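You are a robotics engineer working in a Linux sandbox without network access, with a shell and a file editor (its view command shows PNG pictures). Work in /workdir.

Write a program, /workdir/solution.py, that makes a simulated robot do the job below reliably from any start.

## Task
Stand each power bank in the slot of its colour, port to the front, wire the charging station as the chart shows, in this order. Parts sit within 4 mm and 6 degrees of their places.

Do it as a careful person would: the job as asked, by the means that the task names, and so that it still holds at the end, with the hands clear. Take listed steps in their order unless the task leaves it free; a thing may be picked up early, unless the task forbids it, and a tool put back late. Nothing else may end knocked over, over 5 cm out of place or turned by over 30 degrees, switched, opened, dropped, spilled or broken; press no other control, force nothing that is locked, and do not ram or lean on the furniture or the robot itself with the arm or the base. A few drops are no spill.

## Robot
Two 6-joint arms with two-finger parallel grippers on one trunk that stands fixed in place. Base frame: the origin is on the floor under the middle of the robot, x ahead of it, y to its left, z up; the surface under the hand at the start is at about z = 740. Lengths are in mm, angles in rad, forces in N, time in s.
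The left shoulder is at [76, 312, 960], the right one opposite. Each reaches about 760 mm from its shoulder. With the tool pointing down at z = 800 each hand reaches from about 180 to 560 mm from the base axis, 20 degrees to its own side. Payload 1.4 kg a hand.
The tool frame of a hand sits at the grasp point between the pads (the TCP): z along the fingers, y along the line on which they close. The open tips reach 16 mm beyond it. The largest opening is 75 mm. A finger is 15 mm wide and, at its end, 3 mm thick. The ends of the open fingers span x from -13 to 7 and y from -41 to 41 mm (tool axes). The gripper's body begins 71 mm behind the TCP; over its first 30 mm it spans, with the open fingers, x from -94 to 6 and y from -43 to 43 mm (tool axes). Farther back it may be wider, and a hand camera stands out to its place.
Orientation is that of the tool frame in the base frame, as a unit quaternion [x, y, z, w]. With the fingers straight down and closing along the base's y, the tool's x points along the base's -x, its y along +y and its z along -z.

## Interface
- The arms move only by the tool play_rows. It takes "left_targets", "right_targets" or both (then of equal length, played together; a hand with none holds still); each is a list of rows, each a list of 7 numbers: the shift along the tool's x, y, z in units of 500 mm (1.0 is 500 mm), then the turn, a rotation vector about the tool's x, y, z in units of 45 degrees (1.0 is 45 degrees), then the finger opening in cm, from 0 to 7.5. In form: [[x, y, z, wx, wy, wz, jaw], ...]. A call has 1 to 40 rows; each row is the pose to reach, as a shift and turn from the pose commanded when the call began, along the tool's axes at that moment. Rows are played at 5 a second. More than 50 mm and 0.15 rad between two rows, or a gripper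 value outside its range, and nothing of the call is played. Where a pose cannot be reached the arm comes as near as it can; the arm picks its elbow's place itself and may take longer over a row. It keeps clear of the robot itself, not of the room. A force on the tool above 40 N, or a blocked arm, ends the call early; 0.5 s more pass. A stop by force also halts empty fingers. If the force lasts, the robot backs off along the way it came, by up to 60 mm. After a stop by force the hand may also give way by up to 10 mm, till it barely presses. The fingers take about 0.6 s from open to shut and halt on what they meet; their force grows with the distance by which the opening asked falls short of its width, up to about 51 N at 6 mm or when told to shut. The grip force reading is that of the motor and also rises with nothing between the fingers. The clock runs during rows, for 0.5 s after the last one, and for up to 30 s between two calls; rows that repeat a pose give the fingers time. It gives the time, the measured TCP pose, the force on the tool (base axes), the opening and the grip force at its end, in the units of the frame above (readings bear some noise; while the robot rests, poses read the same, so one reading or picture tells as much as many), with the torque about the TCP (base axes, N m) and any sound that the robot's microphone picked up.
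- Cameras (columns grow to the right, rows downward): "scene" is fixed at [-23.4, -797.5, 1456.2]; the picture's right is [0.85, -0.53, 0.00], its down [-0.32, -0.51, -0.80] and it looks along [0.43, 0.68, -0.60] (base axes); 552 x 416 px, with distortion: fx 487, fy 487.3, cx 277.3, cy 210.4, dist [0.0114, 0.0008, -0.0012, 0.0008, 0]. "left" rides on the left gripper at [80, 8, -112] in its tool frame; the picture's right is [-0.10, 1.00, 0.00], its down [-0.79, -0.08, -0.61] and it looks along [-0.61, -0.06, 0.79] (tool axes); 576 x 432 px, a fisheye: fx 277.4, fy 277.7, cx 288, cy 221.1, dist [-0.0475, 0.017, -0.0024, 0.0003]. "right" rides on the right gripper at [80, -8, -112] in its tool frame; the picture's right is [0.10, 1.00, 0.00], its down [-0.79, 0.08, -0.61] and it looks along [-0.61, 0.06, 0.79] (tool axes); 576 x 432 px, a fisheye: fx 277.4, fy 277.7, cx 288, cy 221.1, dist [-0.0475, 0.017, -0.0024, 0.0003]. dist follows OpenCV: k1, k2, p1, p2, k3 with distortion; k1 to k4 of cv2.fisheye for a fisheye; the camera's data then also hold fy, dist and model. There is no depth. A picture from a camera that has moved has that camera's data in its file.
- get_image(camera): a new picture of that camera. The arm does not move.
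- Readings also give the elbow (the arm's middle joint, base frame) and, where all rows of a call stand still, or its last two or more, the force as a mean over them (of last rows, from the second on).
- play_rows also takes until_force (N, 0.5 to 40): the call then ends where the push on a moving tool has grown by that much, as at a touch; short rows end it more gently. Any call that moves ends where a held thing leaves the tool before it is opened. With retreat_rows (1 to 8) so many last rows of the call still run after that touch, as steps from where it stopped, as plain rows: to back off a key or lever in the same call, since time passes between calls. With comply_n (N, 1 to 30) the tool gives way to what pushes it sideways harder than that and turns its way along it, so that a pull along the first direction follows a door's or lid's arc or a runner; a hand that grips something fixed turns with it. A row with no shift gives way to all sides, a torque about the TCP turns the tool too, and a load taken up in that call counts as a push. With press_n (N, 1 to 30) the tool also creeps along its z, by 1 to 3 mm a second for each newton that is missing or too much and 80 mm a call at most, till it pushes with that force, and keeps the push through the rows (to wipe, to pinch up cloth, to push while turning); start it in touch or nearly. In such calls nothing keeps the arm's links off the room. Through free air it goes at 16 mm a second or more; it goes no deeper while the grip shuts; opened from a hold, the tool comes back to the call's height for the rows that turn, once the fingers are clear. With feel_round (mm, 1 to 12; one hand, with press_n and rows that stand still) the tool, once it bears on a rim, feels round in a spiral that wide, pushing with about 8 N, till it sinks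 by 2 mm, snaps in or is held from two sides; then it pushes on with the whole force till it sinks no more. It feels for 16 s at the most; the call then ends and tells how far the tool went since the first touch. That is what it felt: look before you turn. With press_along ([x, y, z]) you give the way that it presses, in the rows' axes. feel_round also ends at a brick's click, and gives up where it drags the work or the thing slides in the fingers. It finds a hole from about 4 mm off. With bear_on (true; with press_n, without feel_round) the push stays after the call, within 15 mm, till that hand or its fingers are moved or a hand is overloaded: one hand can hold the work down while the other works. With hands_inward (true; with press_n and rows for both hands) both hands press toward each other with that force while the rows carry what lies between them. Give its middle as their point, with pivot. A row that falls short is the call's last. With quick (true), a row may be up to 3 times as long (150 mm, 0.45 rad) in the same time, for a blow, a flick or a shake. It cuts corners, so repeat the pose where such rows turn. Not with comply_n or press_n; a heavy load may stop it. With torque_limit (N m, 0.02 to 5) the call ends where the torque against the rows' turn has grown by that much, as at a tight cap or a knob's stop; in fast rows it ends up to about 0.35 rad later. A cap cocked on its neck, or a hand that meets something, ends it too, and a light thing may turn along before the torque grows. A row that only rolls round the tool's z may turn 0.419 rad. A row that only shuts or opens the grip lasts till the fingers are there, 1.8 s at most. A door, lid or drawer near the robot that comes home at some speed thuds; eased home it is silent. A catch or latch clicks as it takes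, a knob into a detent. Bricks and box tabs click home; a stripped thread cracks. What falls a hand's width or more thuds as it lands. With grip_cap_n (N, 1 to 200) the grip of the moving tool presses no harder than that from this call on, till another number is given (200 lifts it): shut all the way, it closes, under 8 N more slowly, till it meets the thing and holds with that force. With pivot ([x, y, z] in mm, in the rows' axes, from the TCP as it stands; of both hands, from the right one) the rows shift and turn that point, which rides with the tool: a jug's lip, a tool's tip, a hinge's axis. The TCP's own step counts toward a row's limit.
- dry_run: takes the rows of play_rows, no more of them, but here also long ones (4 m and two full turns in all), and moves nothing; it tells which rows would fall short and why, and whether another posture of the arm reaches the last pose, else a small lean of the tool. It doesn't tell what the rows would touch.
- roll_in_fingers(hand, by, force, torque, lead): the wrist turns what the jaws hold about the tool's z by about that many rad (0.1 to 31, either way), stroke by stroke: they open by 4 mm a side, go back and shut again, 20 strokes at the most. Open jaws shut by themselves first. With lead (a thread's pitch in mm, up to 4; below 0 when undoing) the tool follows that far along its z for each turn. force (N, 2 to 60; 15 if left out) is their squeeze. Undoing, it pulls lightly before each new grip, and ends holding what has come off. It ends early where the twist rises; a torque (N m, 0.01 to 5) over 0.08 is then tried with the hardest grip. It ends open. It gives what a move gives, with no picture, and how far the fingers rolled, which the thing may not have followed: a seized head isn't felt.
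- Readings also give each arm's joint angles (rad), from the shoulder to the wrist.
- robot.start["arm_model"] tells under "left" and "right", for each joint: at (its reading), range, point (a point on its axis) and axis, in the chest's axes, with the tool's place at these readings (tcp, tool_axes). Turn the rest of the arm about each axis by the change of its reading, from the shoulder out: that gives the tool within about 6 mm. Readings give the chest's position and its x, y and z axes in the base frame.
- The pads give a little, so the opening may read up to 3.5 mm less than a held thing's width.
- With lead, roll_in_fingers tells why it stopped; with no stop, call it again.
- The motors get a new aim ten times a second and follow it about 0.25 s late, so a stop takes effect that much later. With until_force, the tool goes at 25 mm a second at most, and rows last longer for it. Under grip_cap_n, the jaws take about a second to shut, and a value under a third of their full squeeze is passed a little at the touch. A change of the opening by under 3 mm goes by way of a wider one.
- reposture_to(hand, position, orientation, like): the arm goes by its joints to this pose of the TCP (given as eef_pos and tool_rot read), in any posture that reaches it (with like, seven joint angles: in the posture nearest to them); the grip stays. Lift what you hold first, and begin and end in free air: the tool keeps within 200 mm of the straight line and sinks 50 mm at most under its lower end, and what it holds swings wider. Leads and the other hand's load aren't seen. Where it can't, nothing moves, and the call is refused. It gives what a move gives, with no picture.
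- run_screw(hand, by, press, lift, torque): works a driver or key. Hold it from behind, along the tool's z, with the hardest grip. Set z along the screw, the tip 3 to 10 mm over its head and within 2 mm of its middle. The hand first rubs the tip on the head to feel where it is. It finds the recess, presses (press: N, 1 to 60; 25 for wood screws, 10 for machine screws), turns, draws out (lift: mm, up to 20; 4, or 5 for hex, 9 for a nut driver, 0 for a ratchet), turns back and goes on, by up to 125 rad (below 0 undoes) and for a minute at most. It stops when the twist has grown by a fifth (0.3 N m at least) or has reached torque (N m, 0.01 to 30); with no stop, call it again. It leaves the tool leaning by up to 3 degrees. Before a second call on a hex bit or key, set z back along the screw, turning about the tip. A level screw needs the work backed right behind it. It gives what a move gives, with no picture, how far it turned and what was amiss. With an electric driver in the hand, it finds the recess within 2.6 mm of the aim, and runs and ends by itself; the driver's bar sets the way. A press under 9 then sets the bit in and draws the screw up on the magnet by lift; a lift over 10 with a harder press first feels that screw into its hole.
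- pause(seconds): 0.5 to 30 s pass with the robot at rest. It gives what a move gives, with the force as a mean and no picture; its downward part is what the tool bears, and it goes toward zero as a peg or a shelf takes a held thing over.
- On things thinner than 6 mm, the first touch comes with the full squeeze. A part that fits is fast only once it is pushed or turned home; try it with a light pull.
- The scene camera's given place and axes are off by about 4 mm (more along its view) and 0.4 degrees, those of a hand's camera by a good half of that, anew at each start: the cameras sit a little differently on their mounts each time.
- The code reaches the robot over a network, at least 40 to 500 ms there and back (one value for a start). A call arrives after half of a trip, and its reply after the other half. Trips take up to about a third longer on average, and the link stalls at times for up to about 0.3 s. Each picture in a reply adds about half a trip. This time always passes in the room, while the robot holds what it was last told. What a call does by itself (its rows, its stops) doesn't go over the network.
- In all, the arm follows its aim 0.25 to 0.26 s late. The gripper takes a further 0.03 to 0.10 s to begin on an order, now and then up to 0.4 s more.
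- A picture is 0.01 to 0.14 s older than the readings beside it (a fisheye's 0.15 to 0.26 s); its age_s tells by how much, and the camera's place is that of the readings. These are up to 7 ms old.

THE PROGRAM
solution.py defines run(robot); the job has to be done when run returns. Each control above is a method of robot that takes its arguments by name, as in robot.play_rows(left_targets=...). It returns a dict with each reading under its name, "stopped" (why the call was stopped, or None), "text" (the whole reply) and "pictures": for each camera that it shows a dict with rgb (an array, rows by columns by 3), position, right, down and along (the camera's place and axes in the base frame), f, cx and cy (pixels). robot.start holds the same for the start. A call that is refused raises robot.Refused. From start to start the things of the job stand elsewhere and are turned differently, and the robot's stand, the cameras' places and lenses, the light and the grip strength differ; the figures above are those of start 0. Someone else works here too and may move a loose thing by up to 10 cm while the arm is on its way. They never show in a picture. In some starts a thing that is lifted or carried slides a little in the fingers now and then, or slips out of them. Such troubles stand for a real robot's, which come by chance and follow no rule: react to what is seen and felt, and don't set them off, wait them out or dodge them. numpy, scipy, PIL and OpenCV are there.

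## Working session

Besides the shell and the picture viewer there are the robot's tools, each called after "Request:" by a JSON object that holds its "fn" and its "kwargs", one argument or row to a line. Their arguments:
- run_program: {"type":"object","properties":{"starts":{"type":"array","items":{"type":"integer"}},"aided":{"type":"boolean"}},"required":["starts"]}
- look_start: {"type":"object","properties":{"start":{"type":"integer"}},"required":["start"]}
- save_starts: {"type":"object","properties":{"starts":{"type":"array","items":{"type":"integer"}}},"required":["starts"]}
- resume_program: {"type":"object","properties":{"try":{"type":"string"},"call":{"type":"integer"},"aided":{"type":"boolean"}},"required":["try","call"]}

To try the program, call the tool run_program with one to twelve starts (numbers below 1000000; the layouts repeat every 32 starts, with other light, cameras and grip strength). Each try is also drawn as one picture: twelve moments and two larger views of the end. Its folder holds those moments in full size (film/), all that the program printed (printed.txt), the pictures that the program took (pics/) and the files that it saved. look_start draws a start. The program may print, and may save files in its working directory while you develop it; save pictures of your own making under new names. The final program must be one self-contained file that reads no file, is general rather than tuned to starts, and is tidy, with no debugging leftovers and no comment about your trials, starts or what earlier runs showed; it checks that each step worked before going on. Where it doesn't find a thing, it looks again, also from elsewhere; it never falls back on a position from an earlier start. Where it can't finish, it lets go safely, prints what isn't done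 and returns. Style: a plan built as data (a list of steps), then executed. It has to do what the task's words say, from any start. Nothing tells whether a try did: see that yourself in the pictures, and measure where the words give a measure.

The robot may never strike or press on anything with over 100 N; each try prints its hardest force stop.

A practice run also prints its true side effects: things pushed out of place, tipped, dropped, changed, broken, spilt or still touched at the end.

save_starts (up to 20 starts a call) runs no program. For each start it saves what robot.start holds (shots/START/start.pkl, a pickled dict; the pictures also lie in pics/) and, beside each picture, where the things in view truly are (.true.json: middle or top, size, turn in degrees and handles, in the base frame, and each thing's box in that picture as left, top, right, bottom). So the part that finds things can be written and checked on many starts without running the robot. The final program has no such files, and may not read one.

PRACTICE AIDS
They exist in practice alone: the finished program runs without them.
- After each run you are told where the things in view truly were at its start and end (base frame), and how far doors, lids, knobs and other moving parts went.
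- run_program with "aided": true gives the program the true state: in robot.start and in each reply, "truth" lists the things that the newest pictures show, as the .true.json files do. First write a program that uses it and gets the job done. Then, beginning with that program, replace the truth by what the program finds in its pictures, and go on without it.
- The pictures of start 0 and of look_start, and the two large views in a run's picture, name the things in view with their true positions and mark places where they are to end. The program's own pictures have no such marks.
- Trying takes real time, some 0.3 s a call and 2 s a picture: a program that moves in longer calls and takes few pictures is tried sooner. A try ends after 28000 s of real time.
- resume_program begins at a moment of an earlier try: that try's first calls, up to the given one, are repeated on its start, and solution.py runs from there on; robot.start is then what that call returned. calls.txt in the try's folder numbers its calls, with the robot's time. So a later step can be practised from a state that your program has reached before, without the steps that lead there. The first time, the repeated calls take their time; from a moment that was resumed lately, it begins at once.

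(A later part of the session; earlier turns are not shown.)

```bash
cd /workdir && cat src/20_picture.py src/30_shape.py src/40_things.py
```

```text
# ---------------------------------------------------------------- pictures

INKS = ["red", "green", "blue", "yellow", "dark", "pale", "metal"]
LEAST_STEP = np.array([0.06, 0.04, 0.05, 0.07, 0.07, 0.03, 0.06])   # of an edge, for each ink


def ink_maps(rgb):
    """How strongly each pixel shows each ink; the last axis follows INKS."""
    r, g, b = rgb[..., 0], rgb[..., 1], rgb[..., 2]
    total = r + g + b + 30
    shade = 0.3 * np.log(total)
    return np.stack([(r - np.maximum(g, b)) / total, (g - np.maximum(r, b)) / total,
                     (b - np.maximum(r, g)) / total, (np.minimum(r, g) - b) / total,
                     -shade, (b - r) / total, shade + 2 * (b - r) / total], -1)


class Picture:
    """One picture with its lens. Points are given in the camera's own frame."""

    def __init__(self, shot):
        self.rgb = np.asarray(shot["rgb"], np.float32)
        self.size = np.array(self.rgb.shape[1::-1])
        self.focal = np.array([shot["f"], shot.get("fy", shot["f"])])
        self.middle = np.array([shot["cx"], shot["cy"]])
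        self.k = np.array(shot.get("dist", np.zeros(5)), float)
        self.fisheye = shot.get("model") == "fisheye"
        axes = Rotation.from_matrix(np.c_[shot["right"], shot["down"], shot["along"]])
        self.camera = pose(shot["position"], axes.as_matrix())
        self.inks = ink_maps(cv2.GaussianBlur(self.rgb, (0, 0), 0.6))
        self.clear = np.ones(self.rgb.shape[:2], np.uint8)
        if self.fisheye:
            v, u = np.indices(self.clear.shape)
            self.clear[np.hypot(u - self.middle[0], v - self.middle[1]) > 1.03 * self.focal[0]] = 0

    def project(self, points):
        x, y, z = np.moveaxis(np.asarray(points, float), -1, 0)
        if self.fisheye:
            r = np.hypot(x, y) + 1e-9
            t = np.minimum(np.arctan2(r, z), 1.9)
            gain = t * np.polyval(np.r_[self.k[3::-1], 1], t * t) / r
            return np.stack([x * gain, y * gain], -1) * self.focal + self.middle
        x, y = np.clip(np.array([x, y]) / np.maximum(z, 1e-3), -1.5, 1.5)
        k1, k2, p1, p2, k3 = self.k
        r2 = x * x + y * y
        gain = 1 + r2 * (k1 + r2 * (k2 + r2 * k3))
        return np.stack([x * gain + 2 * p1 * x * y + p2 * (r2 + 2 * x * x),
                         y * gain + 2 * p2 * x * y + p1 * (r2 + 2 * y * y)], -1) * self.focal + self.middle

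    def rays(self, pixels):
        u = (np.reshape(pixels, (-1, 2)) - self.middle) / self.focal
        if not self.fisheye:
            u = cv2.undistortPoints(u[:, None], np.eye(3), self.k)[:, 0]
            return unit(np.c_[u, np.ones(len(u))])
        t = d = np.hypot(*u.T) + 1e-9
        for _ in range(8):
            t = d / np.polyval(np.r_[self.k[3::-1], 1], t * t)
        return np.c_[u * (np.sin(t) / d)[:, None], np.cos(t)]

    def cover(self, points, margin=3):
        """Marks the outline of these points as hidden."""
        hull = cv2.convexHull(np.round(self.project(points)).astype(np.int32))
        cv2.fillConvexPoly(self.clear, hull, 0)
        if margin:
            cv2.polylines(self.clear, [hull], True, 0, 2 * margin)

    def without(self, hidden):
        """The same picture with more of it hidden."""
        other = copy.copy(self)
        other.clear = self.clear * ~hidden
        return other

    def nearest(self, layer, pixels):
        u = np.clip(np.round(pixels).astype(int), 0, self.size - 1)
        return layer[u[..., 1], u[..., 0]]

    def shows(self, pixels):
        inside = ((pixels > 1) & (pixels < self.size - 2)).all(-1)
        return inside & (self.nearest(self.clear, pixels) > 0)

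    def colours(self, pixels):
        return cv2.remap(self.rgb, pixels.astype(np.float32), None, cv2.INTER_LINEAR,
                         borderMode=cv2.BORDER_REPLICATE)


# ---------------------------------------------------------------- shapes and their fit to a picture

class Shape:
    """A rigid thing made of boxes and flat marks, with sample points along its edges.

    A sample holds: a point, the edge's direction, the two normals that meet there, the
    rounding (below zero on the rim of a mark), its ink, its weight and its box's number.
    """

    def __init__(self, pitch):
        self.pitch = pitch
        self.boxes = np.zeros((0, 2, 3))
        self.box_inks = np.zeros(0, int)
        self.samples = np.zeros((0, 16))

    def _edge(self, a, b, first, second, rounding, ink, weight, box, pitch=None):
        count = max(1, int(round(np.linalg.norm(b - a) / (pitch or self.pitch))))
        points = a + np.outer((np.arange(count) + 0.5) / count, b - a)
        rest = np.r_[unit(b - a), first, second, rounding, INKS.index(ink), weight, box]
        self.samples = np.r_[self.samples, np.c_[points, np.tile(rest, (count, 1))]]

    def box(self, xs, ys, zs, ink, rounding=0.0, weight=1.0, pitch=None):
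        ends = np.sort(np.array([xs, ys, zs], float), 1).T
        middle, half = ends.mean(0), (ends[1] - ends[0]) / 2 - rounding
        E = np.eye(3)
        for i in range(3) if weight else ():
            for s, t in grid([-1, 1], [-1, 1]):
                first, second = s * E[i - 1], t * E[i - 2]
                centre = middle + (first + second) * half
                self._edge(centre - E[i] * half, centre + E[i] * half, first, second,
                           rounding, ink, weight, len(self.boxes), pitch)
        self.boxes = np.r_[self.boxes, [ends]]
        self.box_inks = np.r_[self.box_inks, INKS.index(ink)]
        return self

    def mark(self, centre, width, height, ink, disc=False, weight=1.0, pitch=None):
        """A flat mark on the face of the latest box that looks along -x."""
        if disc:
            turn = np.arange(9) * np.pi / 4
            rim = 1.08 * np.c_[np.cos(turn), np.sin(turn)]
        else:
            rim = np.array([[1, 1], [-1, 1], [-1, -1], [1, -1], [1, 1]])
        rim = centre + np.c_[np.zeros(len(rim)), rim * [width / 2, height / 2]]
        for a, b in zip(rim, rim[1:]):
            outward = unit(np.cross(b - a, [1, 0, 0]))
            trim = 0 if disc else 0.7 * unit(b - a)
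            self._edge(a + trim, b - trim, [-1, 0, 0], outward, -1, ink, weight, len(self.boxes) - 1, pitch)
        return self

    def rim(self, corners, normal, outward, ink):
        """A line of edges in the plane with this normal, with the ink ending toward `outward`."""
        corners = np.array(corners, float)
        for a, b in zip(corners, corners[1:]):
            across = unit(np.cross(b - a, normal))
            self._edge(a, b, unit(EYE - a), across * np.sign(across @ outward), -1, ink, 1, 0,
                       min(self.pitch, np.linalg.norm(b - a) / 3))
        return self

    def hits(self, eye, points):
        """Where the rays through the points enter each box (1 is the point itself)."""
        step = points - eye
        t = (self.boxes - eye) / np.where(np.abs(step) < 1e-9, 1e-9, step)[:, None, None]
        near, far = t.min(2).max(-1), t.max(2).min(-1)
        return np.where((near < far) & (near > 0), near, np.inf)

    def outline(self, eye):
        """The samples seen from `eye`: their numbers, points and outward directions."""
        S = self.samples
        core, along, first, second, rounding = S[:, :3], S[:, 3:6], S[:, 6:9], S[:, 9:12], S[:, 12]
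        view = unit(eye - core)
        a, b = (view * first).sum(1), (view * second).sum(1)
        flat = rounding < 0
        ids = np.flatnonzero(np.where(flat, a > 0.3, a * b < 0))
        out = unit(np.cross(along[ids], view[ids]))
        out *= np.sign((out * (first + second)[ids]).sum(1))[:, None]
        out[flat[ids]] = second[ids][flat[ids]]
        points = core[ids] + out * np.maximum(rounding[ids], 0)[:, None]
        t = self.hits(eye, points + out)
        t[np.arange(len(ids)), S[ids, 15].astype(int)] = np.inf
        nearest = t.min(1)
        alike = np.isfinite(nearest) & (self.box_inks[t.argmin(1)] == S[ids, 13]) & ~flat[ids]
        keep = (nearest > 0.995) & ~alike
        return ids[keep], points[keep], out[keep]


@dataclass
class Fit:
    """Where a shape lies in a camera's frame, and how well its edges were found."""
    pose: np.ndarray
    information: np.ndarray = field(default_factory=lambda: np.zeros((6, 6)))
    found: float = 0.0
    share: float = 0.0


def edge_points(picture, shape, seen):
    """The shape's visible samples with their pixels and outward normals in the picture."""
    ids, points, out = shape.outline(inv(seen)[:3, 3])
    pixels = picture.project(apply(seen, points))
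    along = unit(picture.project(apply(seen, points + 0.2 * shape.samples[ids, 3:6])) - pixels)
    normals = along[:, ::-1] * [1, -1]
    outward = picture.project(apply(seen, points + 0.2 * out)) - pixels
    normals *= np.sign((normals * outward).sum(1))[:, None]
    keep = picture.shows(pixels - 2 * normals) & picture.shows(pixels + 2 * normals)
    return ids[keep], points[keep], pixels[keep], normals[keep]


def find_edges(picture, inks, pixels, normals, reach):
    """How far along each normal its ink ends, and how clearly (0 to 1)."""
    steps = np.arange(-reach - 2, reach + 2.1, 0.5)
    track = pixels[:, None] + normals[:, None] * steps[:, None]
    rgb = picture.colours(track)
    rows = np.arange(len(pixels))
    ink = ink_maps(rgb)[rows, :, inks]
    drop = (ink[:, :-8] + ink[:, 2:-6] - ink[:, 6:-2] - ink[:, 8:]) / 2 / LEAST_STEP[inks, None]
    drop *= picture.shows(track)[:, 4:-4]
    best = (drop * np.exp(-0.5 * (steps[4:-4] / reach) ** 2)).argmax(1)
    window = rgb[rows[:, None], best[:, None] + np.arange(9)]
    change = window[:, 0] - window[:, -1]
    part = ((window - window[:, -1:]) * change[:, None]).sum(2) / ((change ** 2).sum(1)[:, None] + 1)
    shift = steps[best] + 0.5 * (np.clip(part, 0, 1).sum(1) - 0.5)
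    return shift, np.clip(drop[rows, best] - 0.6, 0, 1)


def fit_shape(picture, shape, seen, covariance, reaches=(6, 4, 2, 2), expected=None):
    """Moves the shape from `seen` till its edges lie on those of the picture.

    `covariance`, in the shape's own axes, tells how far it may stray from `expected`.
    """
    expected = seen if expected is None else expected
    prior = np.linalg.inv(covariance)
    fit = Fit(seen)
    for reach in reaches:
        ids, points, pixels, normals = edge_points(picture, shape, seen)
        if len(ids) < 6:
            return Fit(seen)
        shift, clarity = find_edges(picture, shape.samples[ids, 13].astype(int), pixels, normals, reach)
        goal = (pixels * normals).sum(1) + shift
        weight = clarity * shape.samples[ids, 14]
        local = apply(seen, points)
        across = (picture.project(local) * normals).sum(1)
        slope = np.stack([(picture.project(local + 0.01 * e) * normals).sum(1) - across
                          for e in seen[:3, :3].T], 1) / 0.01
        J = np.c_[slope, np.cross(points, slope)]
        for scale in (0.6 * reach, 0.4 * reach, 0.3 * reach):
            miss = goal - (picture.project(apply(seen, points)) * normals).sum(1)
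            W = weight / (1 + (miss / scale) ** 2) ** 2 / max(1.0, 0.5 * reach) ** 2
            information = J.T @ (J * W[:, None])
            pull = J.T @ (W * miss) + prior @ offset(seen, expected)
            seen = seen @ nudge(np.linalg.solve(information + prior, pull))
        good = (clarity > 0.3) / (1 + (miss / 0.9) ** 4)
        fit = Fit(seen, information, good.sum(), np.average(good, weights=shape.samples[ids, 14]))
    return fit


def best_swing(picture, shape, seen, reach, rolls=(0,)):
    """Turns the camera, by up to `reach` pixels and by each roll, to where the edges match best."""
    layers = cv2.GaussianBlur(picture.inks, (0, 0), 1.2) / LEAST_STEP
    ids, points, pixels, normals = edge_points(picture, shape, seen)
    if len(ids) < 6:
        return seen
    pick = np.linspace(0, len(ids) - 1, min(len(ids), 300)).astype(int)
    inks, normals = shape.samples[ids[pick], 13].astype(int), normals[pick]
    weight, local = shape.samples[ids[pick], 14], apply(seen, points[pick])
    steps = np.arange(-reach, reach + 1, 2.5) / picture.focal[0]
    turns = Rotation.from_rotvec(grid(steps, steps, np.array(rolls) * DEG)).as_matrix()
    moved = picture.project(local @ turns.transpose(0, 2, 1))
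    sides = [np.clip(np.round(moved + s * normals).astype(int), 0, picture.size - 1) for s in (-2, 2)]
    inner, outer = (layers[u[..., 1], u[..., 0], inks] for u in sides)
    score = (np.clip(inner - outer, -0.5, 1.5) * picture.shows(moved)) @ weight
    return pose(axes=turns[score.argmax()]) @ seen


# ---------------------------------------------------------------- the things of the job

PORT_HEIGHT = 32.0
HUB_PORTS = {"hub 1": ("red", 76), "hub 2": ("green", 38), "hub 3": ("blue", 0),
             "hub DOCK": ("yellow", -38), "hub IN": ("dark", -76)}
OTHER_PORTS = {"dock": -165, "supply": -262}
SLOTS = {"red": 248, "green": 200, "blue": 152}
SLOT_FLOOR = 6.2
BANK = np.array([100.0, 22.0, 56.0])
BANK_PORT = np.array([-50.0, 0.0, 0.0])
PLUGS = {"large": ((26, 16, 9), (8, 12, 4.5)),          # housing and tip: length, width, height
         "small": ((26, 13, 9), (6, 8.3, 2.6)),
         "round": ((26, 11, 11), (9, 5.5, 5.5))}
LEAD_SPAN = 245.0               # how far a plug trails behind the other when that is drawn along


def station_shape():
    """The origin is on the table under the hub's middle port; x points into the hub."""
    shape = Shape(6).box((0, 85), (-100, 100), (0, 65), "pale", 5, 0.3)
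    for ink, y in HUB_PORTS.values():
        mouth = (6.8, 6.8) if ink == "dark" else (14, 6.2)
        shape.mark((0, y, 51.5), 30, 13.3, ink, pitch=3)
        shape.mark((0, y, PORT_HEIGHT), *mouth, "dark", ink == "dark", pitch=2)
    y = OTHER_PORTS["dock"]
    shape.box((0, 85), (y - 45, y + 45), (0, 65), "pale", 5, 0.3)
    shape.mark((0, y, 51.5), 30, 13.2, "yellow", pitch=3)
    shape.mark((0, y, PORT_HEIGHT), 10.3, 4.2, "dark", pitch=2)
    shape.box((25, 62), (y - 38, y + 38), (65, 82), "pale", weight=0)
    y = OTHER_PORTS["supply"]
    shape.box((0, 105), (y - 30, y + 30), (0, 65), "dark", 5, 0.5, 5)
    shape.box((105, 168), (y - 16, y + 18), (0, 12), "dark", weight=0)
    shape.box((-11.2, 106), (125.5, 274.5), (0, SLOT_FLOOR), "dark", 0, 0.3)
    shape.box((101.3, 106), (125.5, 274.5), (0, 34), "dark", weight=0)
    for ink, y in SLOTS.items():
        for side in (-1, 1):
            shape.box((-0.8, 101.3), (y + side * 12.6, y + side * 15.9), (SLOT_FLOOR, 28.8), ink, 0, 0.4)
        shape.box((-7, -0.8), (y - 15.9, y + 15.9), (SLOT_FLOOR, 15), ink, 0, 0.7, 3)
    return shape


def bank_shape(ink):
    """The origin is the bank's middle; the port looks along -x."""
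    return Shape(4).box(*np.outer(BANK, [-0.5, 0.5]), ink, 3)


def slotted_bank_shape(ink):
    """The part of a bank that shows above the walls of a slot."""
    shape = bank_shape(ink)
    shape.samples = shape.samples[shape.samples[:, 2] > 10]
    return shape


@functools.cache
def plug_shape(kind, ink):
    """The origin is the housing's middle; the tip points along x."""
    housing, tip = PLUGS[kind]
    half = housing[0] / 2
    shape = Shape(1.6).box(*np.outer(housing, [-0.5, 0.5]), ink, 2)
    shape.box((half - 1.5, half + tip[0]), *np.outer(tip[1:], [-0.5, 0.5]), "pale",
              2.6 if kind == "round" else 0.4, 0.3)
    shape.box((-half - 10, -half + 3), (-3, 3), (-3, 3), ink, 2.7, 0.4)
    return shape.box((-half - 25, -half - 8), (-2, 2), (-2, 2), ink, weight=0)


STATION = station_shape()
CHART_LEAN = pose(axes=ry(28 * DEG))
CHART_BOARD = np.array([[(-2, -210, 0), (6, 210, 318)]], float)
CHART_FOOT = np.array([[(0, -210, 0), (175, 210, 3)]], float)
CHART_LINES = {"red": (171, 56, 107), "green": (139, 31, 85), "blue": (107, 5, 63),     # a drawn lead's two
               "yellow": (-20, -106, 109), "dark": (-46, -172, 72)}                     # ends, and its lowest point
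GAPS = np.array([[(0, -292, 0), (105, 290, 12)]], float)
WALL = np.array([[(-600, 630, -100), (900, 900, 900)]], float)
TABLE_TOP = np.array([[-225.0, -610], [470, 610]])


@dataclass(eq=False)
class Thing:
    """A bank or a plug, and where it was last seen."""
    kind: str
    ink: str
    pose: np.ndarray = None
    range: float = np.inf       # from how far it was seen
    placed: bool = False
    port: str = None            # of a plug: where it belongs
    port_seen: bool = False     # of a bank: whether it is known which end has the port

    def __post_init__(self):
        self.is_bank = self.kind == "bank"
        self.size = BANK if self.is_bank else np.array(PLUGS[self.kind][0], float)
        self.shape = bank_shape(self.ink) if self.is_bank else plug_shape(self.kind, self.ink)

    def __str__(self):
        colour = "black" if self.ink == "dark" else self.ink
        return f"{colour} bank" if self.is_bank else f"{colour} {self.kind} plug"


# ---------------------------------------------------------------- the hand's own shape

FINGER = np.array([(16, -5.3, 2.7), (1.9, -17.9, 5.2), (-11, -26.2, 7.5), (-36, -42, 17.9),
                   (-50, -51, 25), (-64, -60, 28)])      # sections: z, front edge's x, thickness
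FINGER_BACK = 6.0
FINGERTIP = np.array([0.0, 0.0, 16.0])
EYE = np.array([80.0, 0.0, -112.0])
WIDE_OPEN = 75.0


def finger_shape(opening):
    """The outline that the two fingers show to the hand's camera."""
    shape = Shape(3).box((0, 1), (0, 1), (-201, -200), "dark", weight=0)
    for side in (-1, 1):
        y = side * (opening + 1) / 2
        corner = [(FINGER_BACK, y, FINGER[0, 0])]
        inner = corner + [(x, y, z) for z, x, _ in FINGER[:3]]
        outer = corner + [(FINGER_BACK, y + side * thick, z) for z, _, thick in FINGER[:4]]
        shape.rim(inner, (0, -side, 0), (-1, 0, 1), "dark").rim(outer, (1, 0, 0), (0, side, 1), "dark")
    return shape


def hand_parts(opening):
    """The corners of convex pieces that together make up what the camera sees of the hand."""
    parts = [grid([FINGER_BACK, -94], np.linspace(-66, 66, 7), [-64, -90]),
             grid([-10, -80], [-36, 0, 36], [-90, -170])]
    for side in (-1, 1):
        for sections in zip(FINGER, FINGER[1:]):
            parts.append(np.array([(x, side * ((opening + 1) / 2 + t), z) for z, front, thick in sections
                                   for x in (FINGER_BACK, front) for t in (0, thick)]))
    return parts


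def hand_balls(opening):
    """Balls (x, y, z, radius) that fill the hand, for keeping it clear of things."""
    balls = [np.c_[grid(np.linspace(-86, -2, 5), np.linspace(-58, 58, 6), [-72, -95]), np.full(60, 9)],
             [(-44, 0, z, 38) for z in (-120, -160, -200, -240)],
             [(x, 0, EYE[2] - 8, 14) for x in (10, 35, 58)], [(*(EYE + [4, 0, -6]), 27)]]
    for z in (16, 11, 6, 0, -8, -16, -26, -38, -50, -62):
        front, thick = (np.interp(-z, -FINGER[:, 0], FINGER[:, i]) for i in (1, 2))
        xs = np.linspace(front, FINGER_BACK, 3 + int(-front / 15))
        ys = np.outer([-1, 1], (opening + 1) / 2 + np.array([0, thick])).ravel()
        balls.append(grid(xs, ys, [z], [0]))
    return np.concatenate(balls)
```

```bash
cd /workdir && cat src/60_sight.py; cat dev/lg.sh; cat dev/reach2.py; ls runs | tail -8
```

```text
# ---------------------------------------------------------------- finding things in a picture

PLAIN_PORT = 0.22
TABLE_COLOUR = np.array([200.0, 190, 150])
LEAST_INK = {"red": 0.15, "green": 0.08, "blue": 0.1, "yellow": 0.17}


def corners(box):
    """Points on the edges of a box."""
    return grid(*np.linspace(box[0], box[1], 3).T)


class View:
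    """A picture, where its camera stood, and the colours in it, judged against the table's."""

    def __init__(self, picture, camera):
        self.picture, self.camera = picture, camera
        self.station = None                 # the station's pose, if it shows
        spots = self.pixels(grid(np.arange(260, 700, 15), np.arange(-560, 600, 15), [TABLE]))
        spots = spots[picture.shows(spots)]
        samples = picture.nearest(picture.rgb, spots) if len(spots) > 20 else TABLE_COLOUR[None]
        warmth = (samples[:, 0] - samples[:, 2]) / (samples.sum(1) + 30)
        usual = (warmth > np.percentile(warmth, 30)) | (len(samples) == 1)
        table = np.median(samples[usual], 0)
        inks = ink_maps(cv2.GaussianBlur(picture.rgb, (0, 0), 0.7) * (TABLE_COLOUR / np.maximum(table, 10)))
        light = ink_maps(TABLE_COLOUR)[4] - inks[..., 4]
        self.masks = {ink: inks[..., INKS.index(ink)] > least for ink, least in LEAST_INK.items()}
        self.tints = {ink: inks[..., INKS.index(ink)] > 0.2 * least for ink, least in LEAST_INK.items()}
        coloured = np.any(list(self.masks.values()), 0)
        self.masks["dark"] = (light < -0.2) & ~coloured
        self.masks["pale"] = (inks[..., 5] > -0.03) & (light > -0.1) & ~coloured
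        self.masks["bare"] = (np.abs(inks[..., 5] + 0.088) < 0.045) & (light > -0.2) & ~coloured

    def pixels(self, points):
        return self.picture.project(apply(inv(self.camera), points))

    def on_level(self, pixels, height):
        """Where the rays through these pixels meet the level so high above the table."""
        rays = self.picture.rays(pixels) @ self.camera[:3, :3].T
        lengths = (TABLE + height - self.camera[2, 3]) / np.minimum(rays[:, 2], -1e-3)
        return self.camera[:3, 3] + rays * lengths[:, None]

    def outline_of(self, T, boxes, margin):
        """A mask of these boxes, grown by `margin` mm, in the frame T."""
        mask = np.zeros(self.picture.clear.shape, np.uint8)
        for box in boxes:
            points = apply(inv(self.camera) @ T, corners(box + [[-margin], [margin]]))
            points = points[points[:, 2] > 1]
            if len(points) > 2:
                hull = cv2.convexHull(np.round(self.picture.project(points)).astype(np.int32))
                cv2.fillConvexPoly(mask, hull, 1)
        return mask > 0

    def off_table(self, station):
        """A mask of all that lies beyond the table's top."""
        rows, columns = np.mgrid[:self.picture.size[1]:4, :self.picture.size[0]:4]
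        places = apply(inv(station), self.on_level(np.c_[columns.ravel(), rows.ravel()] + 1.5, 0))[:, :2]
        outside = ((places < TABLE_TOP[0] + (-5, 8)) | (places > TABLE_TOP[1] - 8)).any(1)
        return cv2.resize(outside.reshape(rows.shape).astype(np.uint8), self.picture.clear.shape[::-1],
                          interpolation=cv2.INTER_NEAREST) > 0

    def rate(self, layer, probes, weights, places, unknown):
        """For each place (x, y, heading) on the table, the weighted sum of a layer at the probes."""
        cos, sin = np.cos(places[:, 2:]), np.sin(places[:, 2:])
        x, y, z = probes.T
        pixels = self.pixels(np.stack([places[:, :1] + cos * x - sin * y, places[:, 1:2] + sin * x + cos * y,
                                       0 * cos + z + TABLE], -1))
        return np.where(self.picture.shows(pixels), self.picture.nearest(layer, pixels), unknown) @ weights

    def fit(self, shape, T, covariance, reaches=(6, 4, 2, 2)):
        """Fits a shape that lies near the pose T; the fit's pose is in the base frame."""
        fit = fit_shape(self.picture, shape, inv(self.camera) @ T, covariance, reaches)
        fit.pose = self.camera @ fit.pose
        return fit


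def soft(mask, blur):
    return cv2.GaussianBlur(mask.astype(np.float32), (0, 0), blur)


def place_pose(place, height=0.0):
    return pose((place[0], place[1], TABLE + height), rz(place[2]))


def spot_station(view):
    """The likeliest pose of the station, by the colours of its parts."""
    probes = {ink: grid([10, 50, 90], [y - 14, y + 14], [25]) for ink, y in SLOTS.items()}
    layers = {ink: soft(ndimage.binary_dilation(view.masks[ink], iterations=3), 2) for ink in SLOTS}
    probes.update(pale=grid([10, 75], [-200, -130, -90, -30, 30, 90], [65]),
                  dark=grid([10, 50, 95], [-282, -242], [65]),
                  bare=grid([-25], [-260, -165, -60, 0, 60, 150, 250], [0]))
    layers.update({ink: soft(view.masks[ink], 2) for ink in ("pale", "dark", "bare")})
    best = np.array([500.0, 20, 0])
    for steps in (grid(np.arange(-130, 131, 10), np.arange(-260, 261, 10), np.arange(-16, 17, 4) * DEG),
                  grid(np.arange(-10, 11, 2), np.arange(-10, 11, 2), np.arange(-4, 4.1, 1) * DEG)):
        places = best + steps
        scores = sum(view.rate(layers[ink], points, np.ones(len(points)), places, 0.4)
                     for ink, points in probes.items())
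        best = places[scores.argmax()]
    return place_pose(best)


def spot_chart(views, station):
    """The likeliest pose of the chart's foot, by the leads that are drawn on it."""
    turn = np.linspace(0, np.pi, 11)
    probes = {ink: apply(CHART_LEAN, np.c_[0 * turn, (a + b + (a - b) * np.cos(turn)) / 2,
                                           163 - (160 - low) * np.abs(np.sin(turn)) ** 0.75])
              for ink, (a, b, low) in CHART_LINES.items()}
    layers = []
    for view in views:
        view = copy.copy(view)
        view.picture = view.picture.without(view.outline_of(station, np.r_[STATION.boxes, GAPS], 2))
        for ink, points in probes.items():
            mask = view.masks[ink] & (view.picture.clear > 0)
            thin = mask & ~ndimage.binary_opening(mask, np.ones((7, 7)))
            layers.append((view, points, ndimage.distance_transform_edt(~thin)))
    best = np.r_[apply(station, (220, 0, 0))[:2], heading(station)]
    for step, count, width in ((16, 8, 8), (5, 4, 4), (1.5, 3, 2)):
        span = np.arange(-count, count + 1) * step
        places = best + grid(span, span, span * 0.2 * DEG)
        scores = sum(view.rate(np.exp(-distance / width), points, np.ones(len(points)), places, 0.3)
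                     for view, points, distance in layers)
        best = places[scores.argmax()]
    return place_pose(best)


def thick_spots(view, mask, height, least, most, spacing):
    """Places above the table where the mask is between `least` and `most` mm in radius."""
    depth = cv2.distanceTransform((mask & (view.picture.clear > 0)).astype(np.uint8), cv2.DIST_L2, 5)
    depth = cv2.GaussianBlur(depth, (0, 0), 1.0)
    rows, columns = np.nonzero((depth == cv2.dilate(depth, np.ones((5, 5), np.uint8))) & (depth > 1.3))
    if not len(rows):
        return []
    points = view.on_level(np.c_[columns, rows], height)
    radii = depth[rows, columns] * np.linalg.norm(points - view.camera[:3, 3], axis=1) / view.picture.focal[0]
    spots = []
    for i in np.argsort(-radii):
        if least < radii[i] < most and all(np.linalg.norm(points[i] - p) > spacing for p in spots):
            spots.append(points[i])
    return spots


def spot_bank(view, bank, hidden):
    """The best fit of this bank anywhere on the table in the view, or None."""
    mask = view.masks[bank.ink] & ~hidden
    tint = view.tints[bank.ink] & ndimage.binary_dilation(mask, iterations=25) & ~hidden
    layer = 0.4 * soft(mask, 1.0) + 0.6 * soft(tint, 1.0) + 0.5 * hidden
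    coarse = grid(np.arange(-36, 37, 9), np.arange(-36, 37, 9), np.arange(0, 180, 7.5) * DEG)
    fine = grid(np.arange(-8, 9, 2), np.arange(-8, 9, 2), np.arange(-8, 9, 2) * DEG)
    fits = []
    for roll in (0, np.pi / 2):
        size = np.abs(rx(roll) @ BANK)
        inside = grid(np.linspace(-0.46, 0.46, 7), [-0.4, 0.4], [0.07, 0.5, 0.95]) * size
        for spot in thick_spots(view, mask, size[2] / 2, 7, 45, 30)[:3]:
            places = np.r_[spot[:2], 0] + coarse
            places = places[view.rate(layer, inside, np.ones(len(inside)), places, 0.5).argmax()] + fine
            scores = view.rate(layer, inside, np.ones(len(inside)), places, 0.5)
            T = place_pose(places[scores > scores.max() - 0.3].mean(0), size[2] / 2) @ pose(axes=rx(roll))
            doubt = spread(np.abs(rx(roll) @ [10, 10, 2]), np.abs(rx(roll) @ [1, 1, 10]))
            fits.append(view.fit(bank.shape, T, doubt, (10, 7, 4, 2, 2)))
    fits = [fit for fit in fits if fit.share > 0.55 and fit.found > 25]
    return max(fits, key=lambda fit: fit.found * fit.share, default=None)


def spot_slotted(view, bank, guesses):
    """The best fit of a bank that is in a slot, near one of these poses, or None."""
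    shape, top = slotted_bank_shape(bank.ink), grid(np.linspace(-44, 44, 9), [-6, 0, 6], [BANK[2] / 2])
    fits = []
    for T in guesses:
        fit = view.fit(shape, T, spread((3, 2, 3), (1, 3, 1)))
        pixels = view.pixels(apply(fit.pose, top))
        tinted = view.picture.nearest(view.tints[bank.ink], pixels[view.picture.shows(pixels)])
        if fit.share > 0.55 and fit.found > 15 and len(tinted) > 9 and tinted.mean() > 0.9:
            fits.append(fit)
    return max(fits, key=lambda fit: fit.share, default=None)


def spot_port(view, ink, T):
    """Looks for the port on the end of a bank that faces along the -x of T.

    Returns how plainly it shows (0 to 1) and its place across and up that end; None if that isn't in view.
    """
    eye = apply(inv(T), view.camera[:3, 3]) - BANK_PORT
    ys, zs = np.arange(-8.5, 8.6, 0.5), np.arange(-13, 17.1, 0.5)
    pixels = view.pixels(apply(T, BANK_PORT + grid([0], ys, zs))).reshape(len(ys), len(zs), 2)
    if np.linalg.norm(eye) > min(330, -eye[0] / 0.4) or not view.picture.shows(pixels).all():
        return None
    strength = ink_maps(view.picture.colours(pixels))[..., INKS.index(ink)]
    usual = np.median(strength, axis=1, keepdims=True)
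    if np.median(usual) < LEAST_INK[ink]:
        return None
    lack = np.clip((usual - strength) / np.median(usual), -0.2, 1).astype(np.float32)
    patch = cv2.blur(lack, (7, 19), borderType=cv2.BORDER_CONSTANT)
    plain = patch - np.maximum(np.roll(patch, 10, 1), np.roll(patch, -10, 1)).clip(0)
    i, j = np.unravel_index(plain.argmax(), plain.shape)
    weights = np.clip(lack - 0.2, 0, 0.5) * (np.abs(zs - zs[j]) < 4.5) + 1e-9
    return plain[i, j], weights.sum(1) @ ys / weights.sum(), weights.sum(0) @ zs / weights.sum()


PLUG_PROBES = np.r_[np.c_[grid([-10, -5, 0, 5, 10], [-3, 0, 3], [5]), np.ones(15)],
                    np.c_[grid([-16, -20, -25, -30], [0], [4]), np.full(4, 2.0)],
                    np.c_[grid([19, 22, 25], [0], [4]), np.full(3, -2.0)],
                    np.c_[grid([-8, 8], [-14, 14], [4]), np.full(4, -1.0)],
                    np.c_[grid([-22], [-9, 9], [4]), np.full(2, -1.5)]]


def fit_plug(view, kinds, ink, T):
    """The best (kind, fit) of a plug that lies near this pose, flat or on its edge."""
    fits = [(kind, view.fit(plug_shape(kind, ink), T @ pose(axes=rx(roll)),
                            spread((4, 3, 3), (3, 6, 6)), (5, 3, 2, 2)))
            for kind in kinds for roll in (0, np.pi / 2)[:1 if kind == "round" else 2]]
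    return max(fits, key=lambda pair: pair[1].share - 0.1 * abs(pair[1].pose[2, 1]))


def spot_plugs(view, kinds, ink, hidden):
    """All plugs of these kinds and this ink that lie in the view, as (kind, fit), the best first."""
    mask = view.masks[ink] & ~hidden
    layer = soft(mask, 0.8)
    around = grid(np.arange(-8, 9, 2), np.arange(-8, 9, 2), np.arange(0, 360, 8) * DEG)
    found = []
    for spot in thick_spots(view, mask, 5, 3.6, 13, 14)[:10]:
        places = around + np.r_[spot[:2], 0]
        scores = view.rate(layer, PLUG_PROBES[:, :3], PLUG_PROBES[:, 3], places, 0.3)
        opposite = np.cos(places[:, 2] - places[scores.argmax(), 2]) < -0.5
        fits = [fit_plug(view, kinds, ink, place_pose(places[i], 5))
                for i in (scores.argmax(), (scores * opposite).argmax()) if scores[i] > max(12, scores.max() - 7)]
        found += [(kind, fit) for kind, fit in fits if fit.share > 0.55 and fit.found > 15]
    found.sort(key=lambda pair: -pair[1].share)
    return [(kind, fit) for i, (kind, fit) in enumerate(found)
            if all(apart(fit.pose, other.pose) > 12 for _, other in found[:i])]


#!/bin/bash
# lg.sh RUN START from to
f=$(ls -d /workdir/runs/$(printf %03d $1)_start$2)/log.txt
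awk -v a=${3:-0} -v b=${4:-99999} '$1+0>=a && $1+0<=b' $f | sed -E 's/ +/ /g; s/ p-?0\.0 r-?0\.0//; s/\[ /[/g; s/ st True//; s/\.0([],])/\1/g; s/ tilt(0|90) z\[740, 7[0-9]+\]//' | cut -c1-${5:-170}
from replay import *
import json,glob,time,collections
m=prog('/workdir/solution.py'); DEG=m.DEG; np.set_printoptions(precision=0,suppress=True,linewidth=200)
class R: pass
def setup(s):
    r=R(); r.start=pickle.load(open(f'/workdir/shots/{s}/start.pkl','rb')); w=m.Worker(r)
    W=pickle.load(open('/workdir/v/stations.pkl','rb'))[s]; w.bearings.state[[0,1,3]]=*W[:2,3],m.heading(W); w.station_known=True; w.chart=pickle.load(open('/workdir/v/charts.pkl','rb'))[s]
    th={}
    for f in glob.glob(f'/workdir/shots/{s}/pics/*.true.json'):
        for t in json.load(open(f))['things']: th[(t['name'],tuple(t['centre']))]=t
    for b in w.banks.values(): b.pose=w.slot(b)
    return w,th
def plugs(th,n):
    t=[t for t in th.values() if t['name']==n+' lead']
    c=np.array(t[0]['corners']); c=c[np.argsort(-c[:,2])]
    ends=c[:2,:2]; bot=c[2:,:2].mean(0); d=m.unit(ends[1]-ends[0])[::-1]*[1,-1]; d*=np.sign(d@(ends.mean(0)-bot))
    P=[t for t in th.values() if 'plug' in t['name']]; out=[]
    for e in ends:
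        t=min(P,key=lambda t:np.linalg.norm(t['centre'][:2]-e))
        if np.linalg.norm(t['centre'][:2]-e)<25: out.append(m.pose(t['centre'],m.rz((t['yaw']+90)*DEG))@m.pose((0,0,.5)))
        else: out.append(m.pose(np.r_[e+d*20,744.5],m.rz(np.arctan2(d[1],d[0]))))
    return out,bot
if __name__=='__main__':
  for s,n in((2,'black'),(4,'black'),(5,'red'),(16,'black'),(23,'black'),(25,'green'),(13,'black'),(7,'red'),(22,'green'),(27,'green'),(16,'yellow'),(19,'yellow'),(28,'blue')):
    w,th=setup(s); p=w.leads['dark' if n=='black' else n][0]; Ps,bot=plugs(th,n)
    for T in Ps:
        p.pose=T; room=w.room(p); c=collections.Counter(); bg=-99
        for arm in w.arms.values():
            for g in m.plug_grips(*p.size):
                tool=T@g.tool
                if arm.joints_for(tool,1.5*DEG) is None: continue
                if arm.joints_for(w.hover(tool)) is None: c['hover']+=1; continue
                b=m.hand_balls(g.opening); gap=min(room.clearance(tool,b),room.clearance(w.hover(tool),b)); bg=max(bg,gap)
                c['room' if gap<=2 else 'table' if m.over_table(tool,b[b[:,3]>0])<=8 else 'ok']+=1
        sh=m.SHOULDERS['left' if T[1,3]>0 else 'right']
        print(s,n,T[:2,3],'h',round(m.heading(T)/DEG),'r',round(np.linalg.norm(T[:2,3]-sh[:2])),'az',round(np.arctan2(*(T[:2,3]-sh[:2])[::-1])/DEG),'U',bot,'st',m.apply(m.inv(w.station),T[:3,3])[:2],dict(c),round(bg))
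013_start0
014_start0
015_start0
015_start13
016_start0
016_start13
016_start2
016_start8
```

Request:
{"fn": "run_program", "kwargs": {
  "starts": [8,13],
  "aided": true
}}

```text
start 8: the program ran to its end; ended at 1316 s after 627 calls; force stops 0; side effects: none; picture: runs/017_start8/film.png
truly, at the start (base frame, mm): power bank middle [461.0, 307.0, 768.0], turned -83.0 degrees; power bank middle [558.0, 411.0, 768.0], turned 5.0 degrees; power bank middle [480.0, 248.0, 768.0], turned -79.0 degrees; red lead middle [253.0, 197.0, 742.0]; large plug middle [267.0, 99.0, 744.0], turned -160.0 degrees; small plug middle [304.0, 113.0, 744.0], turned -160.0 degrees; green lead middle [318.0, -445.0, 742.0]; large plug middle [314.0, -346.0, 744.0], turned 14.0 degrees; small plug middle [275.0, -357.0, 744.0], turned 14.0 degrees; blue lead middle [659.0, 207.0, 742.0]; large plug middle [678.0, 109.0, 744.0], turned -158.0 degrees; small plug middle [714.0, 125.0, 744.0], turned -158.0 degrees; yellow lead middle [395.0, -488.0, 742.0]; large plug middle [417.0, -391.0, 744.0], turned -1.0 degrees; small plug middle [377.0, -392.0, 744.0], turned -1.0 degrees; black lead middle [525.0, -515.0, 742.0]
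truly, at the end (base frame, mm): power bank middle [511.0, 158.0, 774.0], turned -89.0 degrees; power bank middle [510.0, 110.0, 774.0], turned -89.0 degrees; power bank middle [510.0, 62.0, 774.0], turned -90.0 degrees; red lead middle [361.0, 69.0, 757.0]; large plug middle [447.0, -14.0, 772.0], turned -90.0 degrees; small plug middle [447.0, 156.0, 774.0], turned -89.0 degrees; green lead middle [362.0, 30.0, 755.0]; large plug middle [447.0, -52.0, 772.0], turned -90.0 degrees; small plug middle [446.0, 109.0, 774.0], turned -89.0 degrees; blue lead middle [358.0, -17.0, 756.0]; large plug middle [447.0, -90.0, 772.0], turned -90.0 degrees; small plug middle [446.0, 62.0, 774.0], turned -90.0 degrees; yellow lead middle [366.0, -190.0, 758.0]; large plug middle [447.0, -128.0, 772.0], turned -90.0 degrees; small plug middle [446.0, -255.0, 772.0], turned -90.0 degrees; black lead middle [366.0, -266.0, 760.0]
Trouble: the fingers don't get round the red small plug.
Trouble: out of the left arm's reach.
Trouble: the fingers didn't shut on the blue large plug.
Trouble: the blue large plug has slid in the fingers.
Trouble: out of the right arm's reach.
Trouble: the black round plug doesn't find its port.

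start 13: the program ran to its end; ended at 1162 s after 495 calls; force stops 1, the hardest at 40 N; side effects: none; picture: runs/017_start13/film.png
truly, at the start (base frame, mm): power bank middle [531.0, 464.0, 768.0], turned -78.0 degrees; power bank middle [574.0, 592.0, 768.0], turned -139.0 degrees; power bank middle [404.0, 249.0, 768.0], turned 88.0 degrees; red lead middle [371.0, 427.0, 742.0]; large plug middle [375.0, 327.0, 744.0], turned -166.0 degrees; small plug middle [414.0, 338.0, 744.0], turned -166.0 degrees; green lead middle [391.0, -322.0, 742.0]; large plug middle [468.0, -259.0, 744.0], turned -39.0 degrees; small plug middle [436.0, -234.0, 744.0], turned -39.0 degrees; blue lead middle [707.0, 474.0, 742.0]; large plug middle [704.0, 375.0, 744.0], turned -170.0 degrees; small plug middle [743.0, 383.0, 744.0], turned -170.0 degrees; yellow lead middle [542.0, -374.0, 742.0]; large plug middle [565.0, -278.0, 744.0], turned -2.0 degrees; small plug middle [525.0, -277.0, 744.0], turned -2.0 degrees; black lead middle [764.0, -362.0, 742.0]
truly, at the end (base frame, mm): power bank middle [561.0, 308.0, 774.0], turned -89.0 degrees; power bank middle [561.0, 260.0, 774.0], turned -90.0 degrees; power bank middle [561.0, 212.0, 774.0], turned -89.0 degrees; red lead middle [411.0, 219.0, 757.0]; large plug middle [497.0, 136.0, 772.0], turned -90.0 degrees; small plug middle [496.0, 307.0, 774.0], turned -89.0 degrees; green lead middle [409.0, 181.0, 757.0]; large plug middle [497.0, 98.0, 772.0], turned -90.0 degrees; small plug middle [496.0, 259.0, 774.0], turned -90.0 degrees; blue lead middle [408.0, 133.0, 756.0]; large plug middle [497.0, 60.0, 772.0], turned -90.0 degrees; small plug middle [497.0, 211.0, 773.0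], turned -89.0 degrees; yellow lead middle [465.0, -56.0, 754.0]; large plug middle [497.0, 22.0, 772.0], turned -90.0 degrees; small plug middle [496.0, -105.0, 772.0], turned -90.0 degrees; black lead middle [764.0, -362.0, 742.0]
Trouble: stopped in row 5 (left hand): the force on the tool passed its limit at 40 N (the readings are from after the stop); the commanded pose is now the measured one.
Trouble: no way to get at the black round plug.
Trouble: no way to get at the black round plug.
Trouble: no way to get at the black round plug.
Trouble: no way to get at the black round plug.
Trouble: no way to get at the black round plug.
Trouble: no way to get at the black round plug.
Not done: the black round plug is not in its place.
Not done: the black round plug is not in its place.
```

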